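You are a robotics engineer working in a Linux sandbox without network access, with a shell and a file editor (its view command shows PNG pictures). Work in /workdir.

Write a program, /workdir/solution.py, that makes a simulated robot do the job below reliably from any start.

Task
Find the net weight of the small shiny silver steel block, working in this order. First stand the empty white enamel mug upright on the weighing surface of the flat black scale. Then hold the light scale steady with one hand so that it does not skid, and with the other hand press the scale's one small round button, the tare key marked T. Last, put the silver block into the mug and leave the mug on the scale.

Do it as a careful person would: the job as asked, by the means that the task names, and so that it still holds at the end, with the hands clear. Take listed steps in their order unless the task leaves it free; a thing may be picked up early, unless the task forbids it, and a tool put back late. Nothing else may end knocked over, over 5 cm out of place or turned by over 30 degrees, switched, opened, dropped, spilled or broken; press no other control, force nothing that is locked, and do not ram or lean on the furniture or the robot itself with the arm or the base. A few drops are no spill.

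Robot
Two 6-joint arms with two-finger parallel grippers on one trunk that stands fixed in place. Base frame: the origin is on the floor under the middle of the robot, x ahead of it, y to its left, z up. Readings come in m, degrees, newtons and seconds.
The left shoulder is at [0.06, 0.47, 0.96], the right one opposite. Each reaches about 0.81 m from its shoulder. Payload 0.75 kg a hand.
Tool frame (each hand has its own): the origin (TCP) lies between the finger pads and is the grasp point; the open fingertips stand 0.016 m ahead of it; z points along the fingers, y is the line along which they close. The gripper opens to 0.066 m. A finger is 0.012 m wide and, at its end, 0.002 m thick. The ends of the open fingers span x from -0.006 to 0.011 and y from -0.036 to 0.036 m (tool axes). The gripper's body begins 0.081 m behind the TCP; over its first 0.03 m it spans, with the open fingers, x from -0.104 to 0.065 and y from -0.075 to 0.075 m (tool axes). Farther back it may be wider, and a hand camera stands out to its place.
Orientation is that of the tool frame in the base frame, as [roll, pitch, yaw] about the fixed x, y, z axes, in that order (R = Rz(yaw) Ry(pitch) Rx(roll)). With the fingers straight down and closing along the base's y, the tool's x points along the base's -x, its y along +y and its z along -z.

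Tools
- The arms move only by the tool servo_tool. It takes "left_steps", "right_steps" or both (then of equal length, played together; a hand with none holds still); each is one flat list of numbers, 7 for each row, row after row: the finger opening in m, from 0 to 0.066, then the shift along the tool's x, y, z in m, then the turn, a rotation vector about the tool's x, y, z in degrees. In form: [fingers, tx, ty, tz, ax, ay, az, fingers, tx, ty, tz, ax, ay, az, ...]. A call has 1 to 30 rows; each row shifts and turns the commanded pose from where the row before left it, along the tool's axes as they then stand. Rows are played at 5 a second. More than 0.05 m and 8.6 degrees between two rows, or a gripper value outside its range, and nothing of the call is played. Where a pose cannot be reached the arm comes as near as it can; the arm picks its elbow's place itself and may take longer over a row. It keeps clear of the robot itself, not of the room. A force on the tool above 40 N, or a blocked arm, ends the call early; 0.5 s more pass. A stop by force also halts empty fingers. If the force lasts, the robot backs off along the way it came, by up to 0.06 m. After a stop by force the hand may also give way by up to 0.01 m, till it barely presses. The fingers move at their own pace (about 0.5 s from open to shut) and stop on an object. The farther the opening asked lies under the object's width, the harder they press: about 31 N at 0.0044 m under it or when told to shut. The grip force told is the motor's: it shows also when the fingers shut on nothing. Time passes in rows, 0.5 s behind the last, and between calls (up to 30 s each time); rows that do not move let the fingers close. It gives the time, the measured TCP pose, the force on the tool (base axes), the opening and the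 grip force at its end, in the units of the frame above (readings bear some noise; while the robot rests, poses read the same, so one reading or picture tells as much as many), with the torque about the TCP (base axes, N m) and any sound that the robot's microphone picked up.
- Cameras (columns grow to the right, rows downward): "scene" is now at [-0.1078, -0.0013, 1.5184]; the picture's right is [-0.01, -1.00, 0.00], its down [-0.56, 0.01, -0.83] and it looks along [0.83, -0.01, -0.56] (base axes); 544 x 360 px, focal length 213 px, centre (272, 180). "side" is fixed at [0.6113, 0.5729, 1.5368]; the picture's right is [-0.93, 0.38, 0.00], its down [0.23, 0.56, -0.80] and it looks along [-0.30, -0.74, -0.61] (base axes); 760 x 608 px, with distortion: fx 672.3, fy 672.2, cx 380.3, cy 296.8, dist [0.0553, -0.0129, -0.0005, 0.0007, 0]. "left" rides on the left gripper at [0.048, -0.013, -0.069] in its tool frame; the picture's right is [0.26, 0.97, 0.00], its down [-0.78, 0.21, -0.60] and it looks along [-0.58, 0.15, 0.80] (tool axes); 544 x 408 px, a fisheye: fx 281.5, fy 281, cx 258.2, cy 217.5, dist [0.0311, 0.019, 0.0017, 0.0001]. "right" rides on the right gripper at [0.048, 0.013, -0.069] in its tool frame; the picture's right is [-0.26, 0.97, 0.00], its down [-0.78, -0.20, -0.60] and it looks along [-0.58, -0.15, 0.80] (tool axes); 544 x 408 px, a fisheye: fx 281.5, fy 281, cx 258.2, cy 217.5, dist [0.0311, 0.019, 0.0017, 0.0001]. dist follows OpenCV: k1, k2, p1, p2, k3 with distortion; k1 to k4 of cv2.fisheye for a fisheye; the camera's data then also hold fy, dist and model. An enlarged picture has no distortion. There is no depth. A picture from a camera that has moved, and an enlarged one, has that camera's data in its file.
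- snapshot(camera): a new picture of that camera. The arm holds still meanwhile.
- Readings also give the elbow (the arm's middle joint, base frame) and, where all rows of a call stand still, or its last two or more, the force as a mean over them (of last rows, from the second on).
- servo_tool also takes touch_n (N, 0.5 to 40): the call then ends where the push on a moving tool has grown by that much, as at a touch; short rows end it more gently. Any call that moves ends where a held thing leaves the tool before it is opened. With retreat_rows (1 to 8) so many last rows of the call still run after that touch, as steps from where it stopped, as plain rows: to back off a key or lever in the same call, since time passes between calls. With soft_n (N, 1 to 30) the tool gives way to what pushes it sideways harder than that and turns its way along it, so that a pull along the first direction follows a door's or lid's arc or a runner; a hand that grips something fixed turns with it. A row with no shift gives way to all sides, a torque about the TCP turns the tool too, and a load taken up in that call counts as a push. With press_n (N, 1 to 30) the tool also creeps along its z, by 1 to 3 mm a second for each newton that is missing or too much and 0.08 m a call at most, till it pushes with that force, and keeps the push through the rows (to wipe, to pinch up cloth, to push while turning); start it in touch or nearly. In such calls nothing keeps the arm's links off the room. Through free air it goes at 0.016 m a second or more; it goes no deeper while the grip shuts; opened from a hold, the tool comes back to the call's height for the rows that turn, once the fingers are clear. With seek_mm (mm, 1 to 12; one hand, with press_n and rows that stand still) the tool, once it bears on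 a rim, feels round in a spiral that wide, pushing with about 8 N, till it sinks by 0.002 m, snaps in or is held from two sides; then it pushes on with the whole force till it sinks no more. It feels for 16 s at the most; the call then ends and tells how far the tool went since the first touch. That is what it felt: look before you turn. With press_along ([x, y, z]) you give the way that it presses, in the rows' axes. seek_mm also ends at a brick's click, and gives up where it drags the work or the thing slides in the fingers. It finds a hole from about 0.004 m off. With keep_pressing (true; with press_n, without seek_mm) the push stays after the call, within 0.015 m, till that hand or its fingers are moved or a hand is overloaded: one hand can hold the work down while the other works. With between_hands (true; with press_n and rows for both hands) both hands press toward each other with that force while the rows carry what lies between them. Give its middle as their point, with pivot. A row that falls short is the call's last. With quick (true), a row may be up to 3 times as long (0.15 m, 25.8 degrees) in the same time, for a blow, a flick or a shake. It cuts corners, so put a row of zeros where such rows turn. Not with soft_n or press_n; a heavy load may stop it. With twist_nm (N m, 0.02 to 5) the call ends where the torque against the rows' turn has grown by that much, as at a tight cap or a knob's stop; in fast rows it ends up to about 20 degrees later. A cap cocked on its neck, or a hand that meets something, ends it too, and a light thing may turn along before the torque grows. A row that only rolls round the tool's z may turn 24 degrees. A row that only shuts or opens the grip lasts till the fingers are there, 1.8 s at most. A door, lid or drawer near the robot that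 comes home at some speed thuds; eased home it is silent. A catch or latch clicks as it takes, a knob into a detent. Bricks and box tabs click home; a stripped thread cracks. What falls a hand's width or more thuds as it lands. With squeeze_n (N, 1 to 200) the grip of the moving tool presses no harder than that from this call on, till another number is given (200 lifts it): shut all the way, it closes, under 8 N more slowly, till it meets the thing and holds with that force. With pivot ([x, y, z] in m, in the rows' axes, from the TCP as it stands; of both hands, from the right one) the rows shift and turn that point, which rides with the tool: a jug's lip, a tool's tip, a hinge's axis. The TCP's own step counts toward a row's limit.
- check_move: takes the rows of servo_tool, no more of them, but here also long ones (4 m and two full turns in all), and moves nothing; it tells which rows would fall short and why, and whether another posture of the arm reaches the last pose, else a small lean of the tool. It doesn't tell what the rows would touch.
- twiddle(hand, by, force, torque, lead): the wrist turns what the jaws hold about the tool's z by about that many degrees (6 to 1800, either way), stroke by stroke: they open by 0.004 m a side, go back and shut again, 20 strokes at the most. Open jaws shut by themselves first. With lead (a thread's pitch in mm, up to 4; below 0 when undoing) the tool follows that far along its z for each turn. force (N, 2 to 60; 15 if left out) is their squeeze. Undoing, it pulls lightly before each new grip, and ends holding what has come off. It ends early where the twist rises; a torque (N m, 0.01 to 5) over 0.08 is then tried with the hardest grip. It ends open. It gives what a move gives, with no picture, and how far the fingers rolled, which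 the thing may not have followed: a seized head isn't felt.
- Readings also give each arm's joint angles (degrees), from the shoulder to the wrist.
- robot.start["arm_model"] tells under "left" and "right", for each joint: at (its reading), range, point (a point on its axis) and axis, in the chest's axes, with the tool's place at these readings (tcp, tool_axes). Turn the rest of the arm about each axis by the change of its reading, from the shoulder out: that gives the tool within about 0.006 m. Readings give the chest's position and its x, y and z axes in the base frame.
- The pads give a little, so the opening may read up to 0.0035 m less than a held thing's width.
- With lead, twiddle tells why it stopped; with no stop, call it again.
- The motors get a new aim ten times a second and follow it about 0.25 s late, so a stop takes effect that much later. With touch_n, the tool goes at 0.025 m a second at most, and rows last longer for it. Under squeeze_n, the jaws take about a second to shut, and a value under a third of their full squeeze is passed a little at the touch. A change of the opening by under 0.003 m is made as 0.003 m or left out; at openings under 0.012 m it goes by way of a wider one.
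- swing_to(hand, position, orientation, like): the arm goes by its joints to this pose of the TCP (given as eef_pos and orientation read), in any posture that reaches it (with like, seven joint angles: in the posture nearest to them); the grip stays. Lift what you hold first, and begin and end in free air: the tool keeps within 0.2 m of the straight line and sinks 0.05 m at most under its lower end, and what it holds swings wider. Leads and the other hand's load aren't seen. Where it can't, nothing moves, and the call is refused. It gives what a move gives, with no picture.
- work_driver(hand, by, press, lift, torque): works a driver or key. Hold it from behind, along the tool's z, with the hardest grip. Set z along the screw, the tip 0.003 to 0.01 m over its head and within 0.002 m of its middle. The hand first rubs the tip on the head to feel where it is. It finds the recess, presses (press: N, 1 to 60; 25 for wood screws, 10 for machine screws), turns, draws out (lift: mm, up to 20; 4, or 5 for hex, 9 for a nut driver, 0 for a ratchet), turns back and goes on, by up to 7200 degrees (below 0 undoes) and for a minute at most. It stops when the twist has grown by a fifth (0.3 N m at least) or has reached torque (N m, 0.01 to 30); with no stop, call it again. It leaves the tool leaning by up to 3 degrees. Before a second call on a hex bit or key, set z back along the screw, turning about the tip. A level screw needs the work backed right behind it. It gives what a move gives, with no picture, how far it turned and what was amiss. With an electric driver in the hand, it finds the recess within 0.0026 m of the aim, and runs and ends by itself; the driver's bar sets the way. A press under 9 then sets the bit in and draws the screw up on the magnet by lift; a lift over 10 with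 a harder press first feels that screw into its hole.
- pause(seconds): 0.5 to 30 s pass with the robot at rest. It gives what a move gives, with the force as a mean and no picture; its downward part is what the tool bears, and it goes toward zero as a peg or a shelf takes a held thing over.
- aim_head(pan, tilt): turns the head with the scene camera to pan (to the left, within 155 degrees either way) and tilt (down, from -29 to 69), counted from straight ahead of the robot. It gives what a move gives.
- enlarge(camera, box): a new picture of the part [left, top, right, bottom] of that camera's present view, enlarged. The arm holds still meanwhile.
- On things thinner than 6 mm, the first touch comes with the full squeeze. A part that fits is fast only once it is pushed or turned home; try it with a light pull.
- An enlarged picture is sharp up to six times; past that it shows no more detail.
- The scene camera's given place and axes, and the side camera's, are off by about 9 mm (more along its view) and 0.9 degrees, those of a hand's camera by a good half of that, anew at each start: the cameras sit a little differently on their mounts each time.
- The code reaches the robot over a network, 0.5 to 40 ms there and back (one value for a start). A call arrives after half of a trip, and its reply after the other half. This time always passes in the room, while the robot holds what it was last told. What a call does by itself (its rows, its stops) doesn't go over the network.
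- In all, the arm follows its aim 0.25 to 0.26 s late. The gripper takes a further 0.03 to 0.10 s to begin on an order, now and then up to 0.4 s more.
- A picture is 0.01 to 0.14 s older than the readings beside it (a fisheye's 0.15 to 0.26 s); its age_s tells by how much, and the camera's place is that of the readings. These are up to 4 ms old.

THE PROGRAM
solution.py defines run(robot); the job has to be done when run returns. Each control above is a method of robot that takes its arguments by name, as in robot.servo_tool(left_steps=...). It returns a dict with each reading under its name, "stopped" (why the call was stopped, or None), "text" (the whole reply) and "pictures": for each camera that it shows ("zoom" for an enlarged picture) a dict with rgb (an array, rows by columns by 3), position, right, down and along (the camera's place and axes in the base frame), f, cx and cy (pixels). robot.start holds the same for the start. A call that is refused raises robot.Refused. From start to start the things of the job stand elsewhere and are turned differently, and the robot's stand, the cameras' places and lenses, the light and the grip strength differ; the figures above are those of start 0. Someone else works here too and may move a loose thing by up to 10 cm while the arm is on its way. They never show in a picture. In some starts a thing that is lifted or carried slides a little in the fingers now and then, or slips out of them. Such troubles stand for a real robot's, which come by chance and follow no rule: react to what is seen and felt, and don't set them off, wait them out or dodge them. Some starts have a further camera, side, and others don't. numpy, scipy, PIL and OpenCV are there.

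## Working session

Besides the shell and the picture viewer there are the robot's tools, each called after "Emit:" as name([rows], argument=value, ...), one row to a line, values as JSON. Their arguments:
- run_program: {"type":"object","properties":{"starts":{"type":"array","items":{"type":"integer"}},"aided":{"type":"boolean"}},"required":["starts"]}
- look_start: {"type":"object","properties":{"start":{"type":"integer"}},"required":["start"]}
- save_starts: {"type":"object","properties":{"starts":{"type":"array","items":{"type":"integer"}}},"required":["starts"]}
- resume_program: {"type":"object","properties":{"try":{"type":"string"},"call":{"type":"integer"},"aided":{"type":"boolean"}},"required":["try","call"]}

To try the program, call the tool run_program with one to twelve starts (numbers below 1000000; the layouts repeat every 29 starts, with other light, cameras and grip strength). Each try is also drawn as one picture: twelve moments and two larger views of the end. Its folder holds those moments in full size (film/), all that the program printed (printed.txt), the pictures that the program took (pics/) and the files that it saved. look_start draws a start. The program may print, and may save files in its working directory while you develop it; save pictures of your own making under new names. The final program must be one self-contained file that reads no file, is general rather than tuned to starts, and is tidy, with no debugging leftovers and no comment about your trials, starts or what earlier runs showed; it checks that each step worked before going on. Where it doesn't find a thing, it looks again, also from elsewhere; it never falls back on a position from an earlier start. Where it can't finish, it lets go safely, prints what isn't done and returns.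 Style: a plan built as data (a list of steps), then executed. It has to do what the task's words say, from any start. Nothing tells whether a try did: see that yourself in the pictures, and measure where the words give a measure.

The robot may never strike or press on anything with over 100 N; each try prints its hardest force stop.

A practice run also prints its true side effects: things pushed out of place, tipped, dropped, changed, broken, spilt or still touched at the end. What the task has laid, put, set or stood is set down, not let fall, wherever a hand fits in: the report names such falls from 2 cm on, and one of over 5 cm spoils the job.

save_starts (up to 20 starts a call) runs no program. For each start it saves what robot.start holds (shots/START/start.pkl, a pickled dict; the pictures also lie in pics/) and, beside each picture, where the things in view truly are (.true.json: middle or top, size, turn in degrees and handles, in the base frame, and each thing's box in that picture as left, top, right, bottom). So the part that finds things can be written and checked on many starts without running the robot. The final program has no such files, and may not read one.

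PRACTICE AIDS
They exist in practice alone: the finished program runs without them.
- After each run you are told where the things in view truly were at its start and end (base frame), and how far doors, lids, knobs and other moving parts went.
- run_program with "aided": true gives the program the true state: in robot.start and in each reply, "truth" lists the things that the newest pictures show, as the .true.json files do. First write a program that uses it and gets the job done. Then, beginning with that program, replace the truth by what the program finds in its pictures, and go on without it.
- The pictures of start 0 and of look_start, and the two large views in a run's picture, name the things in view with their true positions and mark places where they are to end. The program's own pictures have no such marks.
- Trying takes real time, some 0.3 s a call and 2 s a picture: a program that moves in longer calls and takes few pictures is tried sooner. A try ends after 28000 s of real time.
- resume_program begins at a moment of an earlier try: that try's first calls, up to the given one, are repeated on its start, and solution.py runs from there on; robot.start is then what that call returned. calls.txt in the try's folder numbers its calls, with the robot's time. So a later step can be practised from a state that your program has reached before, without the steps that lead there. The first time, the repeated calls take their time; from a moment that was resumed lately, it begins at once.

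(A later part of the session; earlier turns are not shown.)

```bash
cd /workdir && ./nv runs/042_start1036 255 292 | cut -c1-260
```

```text
257 281.6 locate scale 1.00 62/180 sd 0.4
258 281.6 locate block 1.00 44/44 sd 0.2
258 281.6 MEASURE l block ok scale [ 2.1 -0.2 -1.2] -0.2 mug [ 2.9 0.2 -1.3] -2.0 block [ 1.1 0.3 -0.1] -0.5
260 281.6 locate mug None
260 281.6 READ place mug head None
261 281.6 locate mug None
262 283.0 grip l (np.float64(0.057999999999999996),) w 0.0578 0.1 sag [ 3.8 -0.8 -0.5]
263 284.1 nudge l miss [ -2.4 2.4 -14.2] sag [ 1.6 0.7 -17.1] rot [1.5 1.3 0.1] F [16.9, -22.2, 0.1] w 0.0578
264 285.3 nudge l miss [ 0.2 0.4 -0.5] sag [ 1.6 1.1 -17.5] rot [ 0.2 -0.3 0.1] F [16.9, -21.8, 1.3] w 0.0578
265 286.2 nudge l miss [-1.5 0.4 -0.2] sag [ 0.2 1.8 -17.6] rot [-0.1 -0.3 -0.1] F [15.7, -20.5, 0.2] w 0.0578
266 287.1 nudge l miss [ 0.4 -1.3 1.4] sag [-1.4 1.2 -5.1] rot [-0.4 0.1 -0.1] F [-15.7, 19.1, -3.3] w 0.0578
267 288.1 nudge l miss [0.5 0.2 0.2] sag [-0.3 -0.1 -3.5] rot [-0.1 0.1 -0.1] F [5.0, -8.0, 5.1] w 0.0578
268 289.4 grip l (0,) w 0.0293 31.8 sag [-0.2 0.1 -3.7]
270 293.1 nudge l miss [ 27.6 -18.8 30.7] sag [-129.8 -94. -101.3] rot [ 1.5 -5.5 -1.3] F [-7.9, 6.8, -3.3] w 0.0293
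270 293.1 travel l[t15 r1 s0.573] [ 487.7 126.6 1059.8] sag [-129.8 -94. -101.3] rot [ 1.5 -5.5 -1.3]
273 294.1 locate scale 1.00 57/180 sd 0.8
274 294.1 locate mug 1.00 37/88 sd 1.0
274 294.1 MEASURE l mug ok scale [ 2.1 -0.2 -1.2] -0.2 mug [ 0.3 0.6 -0.2] -2.0 block [-191.9 27.3 -168.1] -15.5
275 297.0 nudge l miss [-36.5 72.8 23.4] sag [-128.9 -42.9 -41.5] rot [ 2.8 -1.4 6.5] F [18.3, -14.1, 5.7] w 0.0293
276 300.3 nudge l miss [-227.1 17.7 2.1] sag [-191. 45.2 -15.5] rot [ 22.5 34.4 -16.2] F [3.9, -3.0, 6.4] w 0.0293
277 305.3 nudge l miss [25.7 14.6 -0.2] sag [-166.3 -54.2 -103.7] rot [ 7.4 -7.3 -10.9] F [-15.0, 11.7, -4.9] w 0.0293
278 307.6 nudge l miss [-213.5 38. -3. ] sag [-188.7 47.4 -26. ] rot [28.1 30.7 -7. ] F [9.5, -11.5, -3.4] w 0.0293
279 312.2 nudge l miss [21.7 14.3 13.4] sag [-169.4 -50.1 -109.3] rot [ 5.7 -8.1 -10. ] F [-19.4, 15.2, -7.5] w 0.0293
280 314.5 nudge l miss [-198.2 14. -18.1] sag [-209.3 49.9 -55. ] rot [23.5 26.5 -7.5] F [15.1, -18.8, 0.2] w 0.0293
281 319.0 nudge l miss [30.1 8.7 15.8] sag [-173.6 -53.7 -119.3] rot [ 5.9 -8.1 -10. ] F [-19.2, 15.4, -6.8] w 0.0293
282 321.5 nudge l miss [-221.6 49.7 1.2] sag [-198.8 58.1 -21.8] rot [27.8 30.1 -6.7] F [13.1, -15.6, -1.1] w 0.0293
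283 326.2 nudge l miss [23.4 14.5 1.9] sag [-176.6 -45.5 -112.2] rot [ 6. -7.9 -10.3] F [-19.0, 14.1, -6.2] w 0.0293
284 328.4 nudge l miss [-191.1 1.2 -22. ] sag [-214.5 47.5 -66.4] rot [21.3 25.2 -7.4] F [12.5, -14.7, -1.0] w 0.0293
285 332.9 nudge l miss [33.1 4.9 20.3] sag [-171.9 -57.3 -120.5] rot [ 5.9 -7.9 -10. ] F [-16.6, 12.6, -5.5] w 0.0293
285 332.9 SETBACK the block did not go into the mug
287 338.3 nudge l miss [ 9.5 -1. -16.6] sag [67.2 3.4 4.4] rot [ 1.6 -0.2 1.1] F [4.5, -4.8, 4.9] w 0.0293
287 338.3 travel l[t24 r7 s0.547] [329. 122.4 937.1] sag [67.2 3.4 4.4] rot [ 1.6 -0.2 1.1]
288 339.7 grip l (0.0533,) w 0.0532 0.0 sag [66.4 2.7 3.6]
289 341.6 nudge l miss [ 28.3 -17.6 11.4] sag [60.2 9. 5.4] rot [-3. -5.3 -4.8] F [-20.9, 27.7, -7.7] w 0.0532
```

```bash
cd /workdir && cat src/p2_arm.py
```

```text
# -------------------------------------------------------------------------------------------- arms

SHOULDERS = {"left": np.array([0.06, 0.47, 0.96]), "right": np.array([0.06, -0.47, 0.96])}
UPPER_ARM, FOREARM, HAND = 0.3059, 0.30, 0.20
EASY_REACH, FULL_REACH = 0.572, 0.600  # from the shoulder to the wrist
WIDE, FULL_SQUEEZE = 0.066, 200
TIP = np.array([0.0035, 0.0, 0.016])
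TRAVEL_Z = 1.06
RIGHT_HAND = np.vstack([
    box_points((-0.019, -0.075, -0.102), (0.019, 0.075, -0.075), (2, 9, 2)),     # the fingers' rail
    box_points((0.044, 0.005, -0.094), (0.064, 0.025, -0.075)),                  # the camera
    box_points((-0.112, -0.025, -0.14), (-0.035, 0.025, -0.092), (4, 3, 2)),     # the bracket opposite it
    box_points((-0.035, -0.035, -0.23), (0.035, 0.035, -0.11), (3, 3, 4))])      # the wrist
HAND_BODIES = {"left": RIGHT_HAND * [1, -1, 1], "right": RIGHT_HAND}

# Angles run from the base's swing over shoulder, elbow, forearm twist and wrist bend to the tool's roll.
Posture = namedtuple("Posture", "angles wrist elbow axes stretch")


def ramp(value, easy, limit):
    """A cost that is nil up to easy, one at the limit and endless past it."""
    part = (value - easy) / (limit - easy)
    return np.where(part > 1, np.inf, np.maximum(part, 0) ** 2)


def attitude(heading, pitch=0.0, bank=0.0):
    """Tool axes with the fingers down and the camera behind them, then leaned ahead and aside."""
    angles = np.stack(np.broadcast_arrays(heading, -pitch, bank), axis=-1)
    return Rotation.from_euler("ZYX", angles).as_matrix() * [-1, 1, -1]


def finger_points(opening, count=10):
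    """Points on the edges of the two fingers, in the tool frame."""
    d = 0.07 * np.linspace(0, 1, count) ** 1.3
    front, back, thickness = 0.0085 + 0.198 * d, -0.0014 - 0.379 * d, 0.0014 + np.minimum(0.445 * d, 0.03)
    edges = [(front, 0), (back, 0.108 * d), (front, thickness), (back, thickness)]
    return np.array([np.vstack([np.column_stack(np.broadcast_arrays(x, s * (opening / 2 + y), TIP[2] - d))
                                for x, y in edges]) for s in (1, -1)])


def backed_off(pose, distance):
    """The pose that far back on the way in, which runs between the vertical and the fingers."""
    return pose.shifted(distance * unit(UP - pose.R[..., 2]))


class Arm:
    """One arm. Its readings come from the motors, so poses are corrected by the joint offsets learnt from pictures."""

    def __init__(self, robot, side):
        self.robot, self.side, self.shoulder = robot, side, SHOULDERS[side]
        self.clicks = 0
        self.take(robot.start)
        self.aim, self.opening, self.squeeze = self.reading, self.width, FULL_SQUEEZE
        self.offsets, self.doubt = np.zeros(5), np.diag(np.array([0.7, 2.5, 2, 2, 3]) * DEG) ** 2
        picture = robot.start["pictures"][side]
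        self.mount = Fit(self.reading.inverse() * camera_of(picture), 0, 0, None)
        self.calibrate(picture)
        self.home = Pose(self.shoulder + [0.19, 0, 0.2], attitude(0.0))

    def take(self, reply):
        angles = Rotation.from_euler("xyz", reply[self.side + "_orientation"], degrees=True)
        self.reading, self.width = Pose(reply[self.side + "_eef_pos"], angles.as_matrix()), reply[self.side + "_width"]
        self.clicks += "click" in reply["text"].partition("heard")[2]

    # The model; it takes one pose or a stack of them.

    def posture(self, pose):
        wrist = pose.p - HAND * pose.R[..., 2]
        span = wrist - self.shoulder
        stretch = np.linalg.norm(span, axis=-1)
        fold = np.arccos(np.clip((stretch ** 2 - UPPER_ARM ** 2 - FOREARM ** 2) / (2 * UPPER_ARM * FOREARM), -1, 1))
        lean = angle_between(unit(span), UP) - np.arctan2(FOREARM * np.sin(fold), UPPER_ARM + FOREARM * np.cos(fold))
        forearm = Rotation.from_euler("ZY", np.stack([bearing(span), lean + fold], axis=-1)).as_matrix()
        hand = np.swapaxes(forearm, -1, -2) @ pose.R
        angles = [bearing(span), lean, fold, bearing(hand[..., 2]), angle_between(hand[..., 2], UP),
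                  np.arctan2(hand[..., 2, 1], -hand[..., 2, 0])]
        hinge = unit(np.cross(forearm[..., 2], pose.R[..., 2]))
        axes = np.stack(np.broadcast_arrays(UP, forearm[..., 1], forearm[..., 2], hinge, pose.R[..., 2]), axis=-1)
        return Posture(np.stack(angles, axis=-1), wrist, wrist - FOREARM * forearm[..., 2], axes, stretch)

    def pose_at(self, angles):
        swing, lean, fold, *hand = angles
        upper, forearm = (Rotation.from_euler("ZY", [swing, pitch]).as_matrix() for pitch in (lean, lean + fold))
        R = forearm @ Rotation.from_euler("ZYZ", hand).as_matrix()
        return Pose(self.shoulder + UPPER_ARM * upper[:, 2] + FOREARM * forearm[:, 2] + HAND * R[:, 2], R)

    @property
    def pose(self):
        return Pose(self.reading.p, turn(self.posture(self.reading).axes @ self.offsets) @ self.reading.R)

    @property
    def camera(self):
        return self.pose * self.mount.pose

    def command_for(self, pose):
        return Pose(pose.p, turn(-self.posture(pose).axes @ self.offsets) @ pose.R)

    def neutral(self, place):
        return attitude(bearing(place - self.shoulder))

    def deflection(self, pose):
        """The turn from the attitude in which the wrist is not twisted; paths are straight in it."""
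        return turn_of(np.swapaxes(self.neutral(pose.p), -1, -2) @ pose.R)

    def within_reach(self, pose, reach=FULL_REACH):
        span = pose.p - HAND * pose.R[..., 2] - self.shoulder
        flat = span * [1, 1, 0]
        excess = np.linalg.norm(flat, axis=-1) - np.sqrt(np.maximum(reach ** 2 - span[..., 2] ** 2, 0.01))
        return pose.shifted(-unit(flat) * np.maximum(excess, 0)[..., None])

    def outstretched(self, pose):
        return self.posture(pose).stretch > EASY_REACH - 0.027

    def strain(self, pose):
        """How near the pose is to the ends of the joints' ranges."""
        command = self.command_for(pose)
        joints = self.posture(command)
        twist, bend, roll = np.abs(np.moveaxis(joints.angles[..., 3:], -1, 0)) / DEG
        roll = np.maximum(roll, np.linalg.norm(self.deflection(command), axis=-1) / DEG)
        return (2 * ramp(joints.stretch, 0.53, FULL_REACH) + 6 * ramp(joints.stretch, EASY_REACH, FULL_REACH - 0.002)
                + ramp(joints.stretch, 0.32, 0.2) + ramp(bend, 105, 122) + ramp(bend, 30, 10)
                + ramp(twist, 40, 100) + ramp(roll, 90, 165))

    def effort(self, pose, hover):
        """The strain in the pose and on the way in to it."""
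        return 0.7 * self.strain(pose) + 0.5 * self.strain(backed_off(pose, hover))

    def shape(self, pose, opening):
        """Points on the fingers, and on the rest of the hand and the forearm."""
        joints = self.posture(pose)
        line = np.moveaxis(np.linspace(joints.wrist, joints.elbow, 7), 0, -2)
        forearm = [line + 0.035 * side[..., None, :] for side in (UP, -UP, joints.axes[..., 1], -joints.axes[..., 1])]
        rest = np.concatenate([pose(HAND_BODIES[self.side]), *forearm], axis=-2)
        return pose(finger_points(opening).reshape(-1, 3)), rest

    # Looking.

    def calibrate(self, picture):
        if self.width > WIDE - 0.002 and self.mount.share < 0.9:
            self.mount = max(self.mount, fit_mount(picture, self.mount.pose, self.width), key=lambda f: f.count)

    def view(self):
        self.take(self.robot.pause(seconds=0.5))
        picture = self.robot.snapshot(camera=self.side)["pictures"][self.side]
        self.calibrate(picture)
        view = View(picture, self.camera)
        for finger in finger_points(self.width):
            view.hide(self.pose(finger))
        return view

    def lean_doubt(self):
        axes = self.posture(self.reading).axes
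        return np.sqrt(np.diag(axes @ self.doubt @ axes.T)[:2].max()) + 0.3 * DEG

    def learn_lean(self, seen, yaw):
        """Updates the joint offsets from the fit of a level thing of known yaw; slanted sights count less."""
        axes = self.posture(self.reading).axes
        slant = np.sin(angle_between(unit(self.camera.p - seen.pose.p), UP))
        noise = 2 * seen.covariance[3:, 3:] + np.diag(np.array([0.3, 0.3, 1.5]) * DEG + 1.5 * DEG * slant ** 2) ** 2
        gain = self.doubt @ axes.T @ np.linalg.inv(axes @ self.doubt @ axes.T + noise)
        self.offsets += gain @ turn_of(turn(UP * yaw) @ seen.pose.R.T)
        self.doubt -= gain @ axes @ self.doubt

    # Moving.

    def between(self, start, goal, pace):
        """Commands from start to goal, at most pace and 7 degrees apart."""
        def at(parts):
            places = start.p + parts[:, None] * (goal.p - start.p)
            turns = self.deflection(start) + parts[:, None] * (self.deflection(goal) - self.deflection(start))
            reach = np.interp(parts, [0, 1], [self.posture(end).stretch for end in (start, goal)])
            return self.within_reach(Pose(places, self.neutral(places) @ turn(turns)), np.maximum(reach, EASY_REACH))

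        parts = np.linspace(0, 1, 101)
        fine = at(parts)
        moves = np.linalg.norm(np.diff(fine.p, axis=0), axis=1) / pace
        turns = np.linalg.norm(turn_of(fine.R[1:] @ np.swapaxes(fine.R[:-1], 1, 2)), axis=1) / (7 * DEG)
        effort = np.cumsum([0, *np.maximum(moves, turns) + 1e-9])
        return list(at(np.interp(np.linspace(0, effort[-1], int(effort[-1]) + 2)[1:], effort, parts)))

    def joint_by_joint(self, goal):
        """Commands to the goal in which the shoulder and the elbow first both lift and then both lower."""
        start = self.posture(self.aim)
        now, end = start.angles[1:3], self.posture(goal).angles[1:3]
        top, slack = np.minimum(now, end), np.array([2, 0.7]) * DEG
        stations, commands = [now, now - slack, top - slack, top, end], []
        for first, last in zip(stations, stations[1:]):
            for joints in [*np.linspace(first, last, int(np.abs(last - first).max() / DEG) + 2)[1:], last, last]:
                wrist = self.posture(self.pose_at([start.angles[0], *joints, *start.angles[3:]])).wrist
                commands.append(self.aim.shifted(wrist - start.wrist))
        return commands + self.between(commands[-1], goal, 0.02)

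    def play(self, commands, **options):
        """Plays the commands.

        Where the shoulder and the elbow of an outstretched arm turn against each other, their friction can read as
        an overload; the arm then goes on joint by joint.
        """
        stops = 0
        while commands:
            rows = []
            for command in commands[:30]:
                step, self.aim = self.aim.inverse() * command, command
                rows += [np.clip(self.opening, 0, WIDE), *step.p, *turn_of(step.R) / DEG]
            reply = self.robot.servo_tool(**{self.side + "_steps": [float(v) for v in rows]}, **options)
            self.take(reply)
            if not reply["stopped"]:
                commands = commands[30:]
                continue
            self.aim, stops, by_force = self.reading, stops + 1, "force" in reply["stopped"]
            if by_force:
                self.swing(self.reading.shifted(0.012 * UP), reply[self.side + "_joint angles"])
            if stops > 2 or not (by_force and self.outstretched(self.reading)):
                raise Setback(f"the {self.side} arm was stopped: {reply['stopped']}")
            nearest = np.argmin([np.linalg.norm(command.p - self.aim.p) for command in commands[:30]])
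            goal, *rest = list(dropwhile(self.outstretched, commands[nearest + 1:])) or commands[-1:]
            commands = self.joint_by_joint(goal) + rest

    def swing(self, command, like):
        """Sets the command outright; after a stop it is known only roughly, as the arm has sagged since."""
        angles = Rotation.from_matrix(command.R).as_euler("xyz", degrees=True).tolist()
        self.take(self.robot.swing_to(hand=self.side, position=command.p.tolist(), orientation=angles, like=like))
        self.aim = command

    def go(self, *stations, pace=0.04):
        """Moves the command through the stations, with a short halt at each so as not to cut corners."""
        commands = []
        for station in stations:
            commands += commands[-1:] * 2 + self.between((commands or [self.aim])[-1], station, pace)
        self.play(commands)

    def raised(self, pose):
        lowest = min(points[:, 2].min() for points in self.shape(pose, WIDE))
        return self.within_reach(pose.shifted(UP * max(TRAVEL_Z - lowest, 0)), EASY_REACH)

    def travel(self, goal, opening=None, pace=0.04):
        """Goes up, across above everything and down to the goal."""
        self.opening = self.opening if opening is None else opening
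        self.go(self.raised(self.aim), self.raised(self.command_for(goal)), pace=pace)
        self.nudge(goal, pace)

    def nudge(self, goal, pace=0.012):
        """Moves to a near goal, allowing for how each soft joint trails its command in the way that it has to turn."""
        goal = self.within_reach(self.command_for(goal))
        wanted, now, aimed = (self.posture(pose).angles for pose in (goal, self.reading, self.aim))
        lag, lever = aimed - now, apart(self.reading.p, self.shoulder)
        forward = np.maximum(lag, np.array([0.1, -0.5, 0, 0.1, 0.1, 0.1]) * DEG)
        backward = np.minimum(lag, np.array([-0.1, -3.3 * lever, -0.7, -0.1, -0.2, -0.1]) * DEG)
        lag = np.select([wanted - now > 0.1 * DEG, wanted - now < -0.1 * DEG], [forward, backward], lag)
        taut = self.between(self.aim, self.pose_at(now + lag), 0.04)
        self.play(taut + self.between(taut[-1], self.pose_at(wanted + lag), pace))

    def settle(self):
        """Centres the command in the play of the joints' friction, so that the arm does not creep."""
        lag = np.array([0, -0.2 - 2 * apart(self.reading.p, self.shoulder), -0.4, 0, 0, 0]) * DEG
        self.go(self.pose_at(self.posture(self.reading).angles + lag))

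    @property
    def bearing_on(self):
        """How far the hand is above its command; it hangs below it unless something bears it."""
        return self.reading.p[2] - self.aim.p[2]

    def height_over(self, goal):
        return (self.pose(TIP) - goal(TIP))[2]

    def approach(self, goal, stages=(0.025, 0.01, 0.003, 0)):
        """Creeps down to the goal until it is there or touches something; returns the height that it lacks."""
        climb = (backed_off(goal, 1).p - goal.p)[2]
        for stage in stages:
            for _ in range(2 if stage else 5):
                way = self.height_over(goal) / climb
                station = backed_off(goal, np.clip(way, -0.003, stage or max(way - 0.004, 0)))
                if np.linalg.norm(station(TIP) - self.pose(TIP)) < 0.0015 + 0.25 * stage or self.bearing_on > 0.003:
                    break
                self.nudge(station)
        return self.height_over(goal)

    def press(self, goal, depth, until_click=False):
        """Goes down on the goal in small steps until the command lies that deep under the hand; tells of a click."""
        clicks = self.clicks
        for _ in range(16):
            if self.bearing_on > depth or (until_click and self.clicks > clicks):
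                return self.clicks > clicks
            if self.height_over(goal) < -0.011:
                break
            aside = (goal(TIP) - self.pose(TIP)) * [1, 1, 0] * (self.bearing_on < 0)
            self.nudge(self.pose.shifted(unit(aside) * max(np.linalg.norm(aside) - 0.002, 0) - 0.003 * UP), pace=0.002)
        raise Setback(f"the {self.side} hand found nothing to press on")

    def grip(self, opening, squeeze=FULL_SQUEEZE):
        options = {} if squeeze == self.squeeze else {"squeeze_n": squeeze}
        self.opening, self.squeeze = opening, squeeze
        self.play([self.aim] * (3 if squeeze == FULL_SQUEEZE else 7), **options)

    def let_go(self):
        self.grip(min(self.width + 0.024, WIDE))

    @property
    def parked(self):
        return self.aim is self.home

    def park(self):
        """Withdraws to beside the shoulder, where the head's view of the bench is free."""
        if self.parked:
            return
        if self.aim.p[2] < TRAVEL_Z + 0.05:
            self.nudge(backed_off(self.pose, 0.05))
            self.go(self.raised(self.aim))
            self.opening = WIDE
            self.go(self.home)
        self.swing(self.home, like=[0, 0, 0, 70, 0, 110, 0])
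```

```bash
cd /workdir && cat dev.py && ls runs/042_start1036 && sed -n 255,300p runs/042_start1036/calls.txt | cut -c1-300
```

```text
# ======================================================================================= DEV ONLY
import pickle as _pk, time as _time, traceback as _tb
np.set_printoptions(precision=1, suppress=True, linewidth=200)
_T = {}; _LOG = []; _now = [0]
def _say(*a): open('notes.txt', 'a').write('%3d %5.1f ' % (len(_LOG), _now[0]) + ' '.join(str(v) for v in a) + '\n')
def _things(r):
    t = r.get('truth') or []
    return {o['name']: o for o in (t['things'] if isinstance(t, dict) and 'things' in t else t)}
def _true(name):
    o = _T.get({'scale': 'parts scale', 'mug': 'enamel mug', 'block': 'steel spacer block'}[name])
    if not o: return None
    p = np.array(o['centre']) + UP * o['size'][2] / 2
    if name == 'mug': p = p - .016 * ray(o['yaw'] * DEG)
    return level(p, o['yaw'] * DEG)
class _Proxy:
    def __init__(s, r): s._r = r; s.start = r.start; s.Refused = r.Refused; _T.update(_things(r.start))
    def __getattr__(s, n):
        f = getattr(s._r, n)
        def g(**k):
            try: r = f(**k)
            except s._r.Refused as e: _say('REFUSED', n, e); raise
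            _T.update(_things(r)); _now[0] = r.get('t', _now[0])
            keep = dict(r)
            if n not in ('snapshot', 'enlarge'): keep.pop('pictures', None)
            _LOG.append((n, '', k, keep))
            if r.get('stopped') or 'heard' in r.get('text', ''): _say('   !!', n, r.get('stopped'), r['text'].partition('heard')[2][:60].replace('\n', ' '))
            return r
        return g
def _wrap(cls, name, after):
    f = getattr(cls, name)
    def g(*a, **k):
        out = f(*a, **k); after(out, *a, **k); return out
    setattr(cls, name, g)
def _desc(a, P):
    j = a.posture(P); return '%s[t%d r%d s%.3f]' % (a.side[0], angle_between(P.R[:, 2], -UP) / DEG, j.angles[5] / DEG, j.stretch)
def _errs(job):
    out = []
    for n, P in job.bench.poses.items():
        t = _true(n)
        if t is not None:
            m = 180 if n == 'block' else 360
            out += [n, (P.p - t.p) * 1e3, '%.1f' % (((P.yaw - t.yaw) / DEG + m / 2) % m - m / 2)]
        else: out += [n, P.p * 1e3]
    return out
_wrap(Arm, 'nudge', lambda o, a, goal, *x, **k: _say('     nudge', a.side[0], 'miss', (a.pose(TIP) - goal(TIP)) * 1e3, 'sag', (a.reading.p - a.aim.p) * 1e3, 'rot', turn_of(a.pose.R @ goal.R.T) / DEG, 'F', _LOG[-1][3][a.side + '_wrist_force'], 'w', a.width))
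_wrap(Arm, 'travel', lambda o, a, goal, *x, **k: _say('   travel', _desc(a, goal), goal.p * 1e3, 'sag', (a.reading.p - a.aim.p) * 1e3, 'rot', turn_of(a.pose.R @ goal.R.T) / DEG))
_wrap(Arm, 'grip', lambda o, a, *x, **k: _say('   grip', a.side[0], x, 'w', a.width, _LOG[-1][3][a.side + '_gripper_force'], 'sag', (a.reading.p - a.aim.p) * 1e3))
_wrap(Arm, 'learn_lean', lambda o, a, seen, yaw: _say('     lean', a.side[0], 'seen', turn_of(turn(UP * yaw) @ seen.pose.R.T) / DEG, 'sd', np.sqrt(np.diag(seen.covariance)[3:]) / DEG, 'offs', a.offsets / DEG))
_wrap(Job, 'survey', lambda o, j: _say('SURVEY', *_errs(j), 'end %.1f' % j.bench.end_evidence))
_wrap(Job, 'measure', lambda o, j, a, n, *x, **k: _say('  MEASURE', a.side[0], n, 'ok' if o else 'FAILED', *_errs(j)))
_wrap(Arm, 'press', lambda o, a, goal, *x, **k: _say('   READ press', a.side[0], o, 'miss', (a.pose(TIP) - goal(TIP)) * 1e3, 'bear %.1f' % (a.bearing_on * 1e3), 'F', _LOG[-1][3][a.side + '_wrist_force'], 'scale', _T and _true('scale').p * 1e3))
_wrap(Job, 'weigh', lambda o, j: _say('READ weigh', o, 'scale', _T and _true('scale').p * 1e3))
_wrap(Job, 'check_hold', lambda o, j, p: _say('   READ hold', p.pinched, 'w', p.holder.width, 'bear %.1f' % (p.holder.bearing_on * 1e3), 'scale', _T and _true('scale').p * 1e3))
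_best_fit = best_fit
def best_fit(view, kind, poses, spread):
    kn = 'scale' if kind is SCALE else 'mug' if kind is MUG else 'block'
    poses = list(poses); f = _best_fit(view, kind, poses, spread)
    _LOG.append(('locate', kn, dict(camera=(view.camera.p, view.camera.R), poses=[(P.p, P.R) for P in poses], spread=spread, size=kind.size, clear=np.packbits(view.maps['clear'] > 0)), dict(points=None if not f else view.project(f.pose(np.vstack([e.points for e in kind.edges]))))))
    _say('     locate', kn, f and '%.2f %d/%d sd %.1f' % (f.share, f.count, len(kind.edges[0].points), 1e3 * np.trace(f.covariance[:2, :2]) ** .5)); return f
_cp = Job.check_place
def _check_place(j, view, name, known):
    f = locate(view, j.bench.kinds[name], known, (0.11, 0.11))
    _say('   READ place', name, 'hand' if view.lens.get('model') == 'fisheye' else 'head', f and ('%.2f %d off %.0f' % (f.share, f.count, 1e3 * apart(f.pose.p, known))))
    return _cp(j, view, name, known)
Job.check_place = _check_place
_feasible = feasible
def feasible(plan, trouble):
    _say('  plan', type(plan).__name__, '%.1f' % plan.cost, *(['goal t%d' % (angle_between(plan.goal.R[:, 2], -UP) / DEG), 'grip t%d' % (angle_between(plan.grip.R[:, 2], -UP) / DEG)] if isinstance(plan, Move) and plan.cost < np.inf else [plan.holder.side, plan.pinched] if isinstance(plan, Tare) else []))
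    return _feasible(plan, trouble)
_pick = Job.pick
def _pk2(j, name, plan):
    _say('  plan pick', name, '%.1f' % plan.cost, 'goal t%d' % (angle_between(plan.goal.R[:, 2], -UP) / DEG), 'grip t%d' % (angle_between(plan.grip.R[:, 2], -UP) / DEG)); return _pick(j, name, plan)
Job.pick = _pk2
_init = Setback.__init__
def _sb(s, *a): _init(s, *a); _say('SETBACK', *a)
Setback.__init__ = _sb
_run = run
def run(robot):
    try: _run(_Proxy(robot))
    except Exception: _say(_tb.format_exc()); raise
    finally: _say('END'); _pk.dump(_LOG, open('log.pkl', 'wb'))
calls.txt
film
film.png
log.pkl
notes.txt
pics
printed.txt
solution.py
255 377.2 s enlarge
256 378.4 s servo_tool
257 379.4 s servo_tool
258 380.3 s servo_tool
259 381.2 s servo_tool
260 382.2 s servo_tool
261 383.1 s servo_tool
262 384.2 s servo_tool
263 385.6 s servo_tool
264 387.3 s servo_tool
265 388.0 s servo_tool
266 390.9 s servo_tool
267 391.7 s swing_to
268 391.7 s enlarge
269 396.2 s servo_tool
270 397.2 s servo_tool
271 398.2 s pause
272 398.2 s snapshot
273 400.2 s swing_to
274 404.6 s servo_tool
275 405.6 s servo_tool
276 406.6 s pause
277 406.6 s snapshot
278 408.7 s servo_tool
279 409.4 s servo_tool
280 413.2 s servo_tool
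281 413.9 s swing_to
282 418.1 s servo_tool
283 419.0 s servo_tool
284 420.0 s pause
285 420.0 s snapshot
286 420.2 s enlarge
287 421.8 s servo_tool
288 424.1 s servo_tool
289 425.2 s servo_tool
290 426.2 s servo_tool
291 427.1 s servo_tool
292 428.2 s servo_tool
293 429.4 s servo_tool
294 430.5 s servo_tool
295 431.7 s servo_tool
296 432.8 s servo_tool
297 433.9 s servo_tool
298 435.1 s servo_tool
299 438.7 s servo_tool
300 439.6 s servo_tool
```

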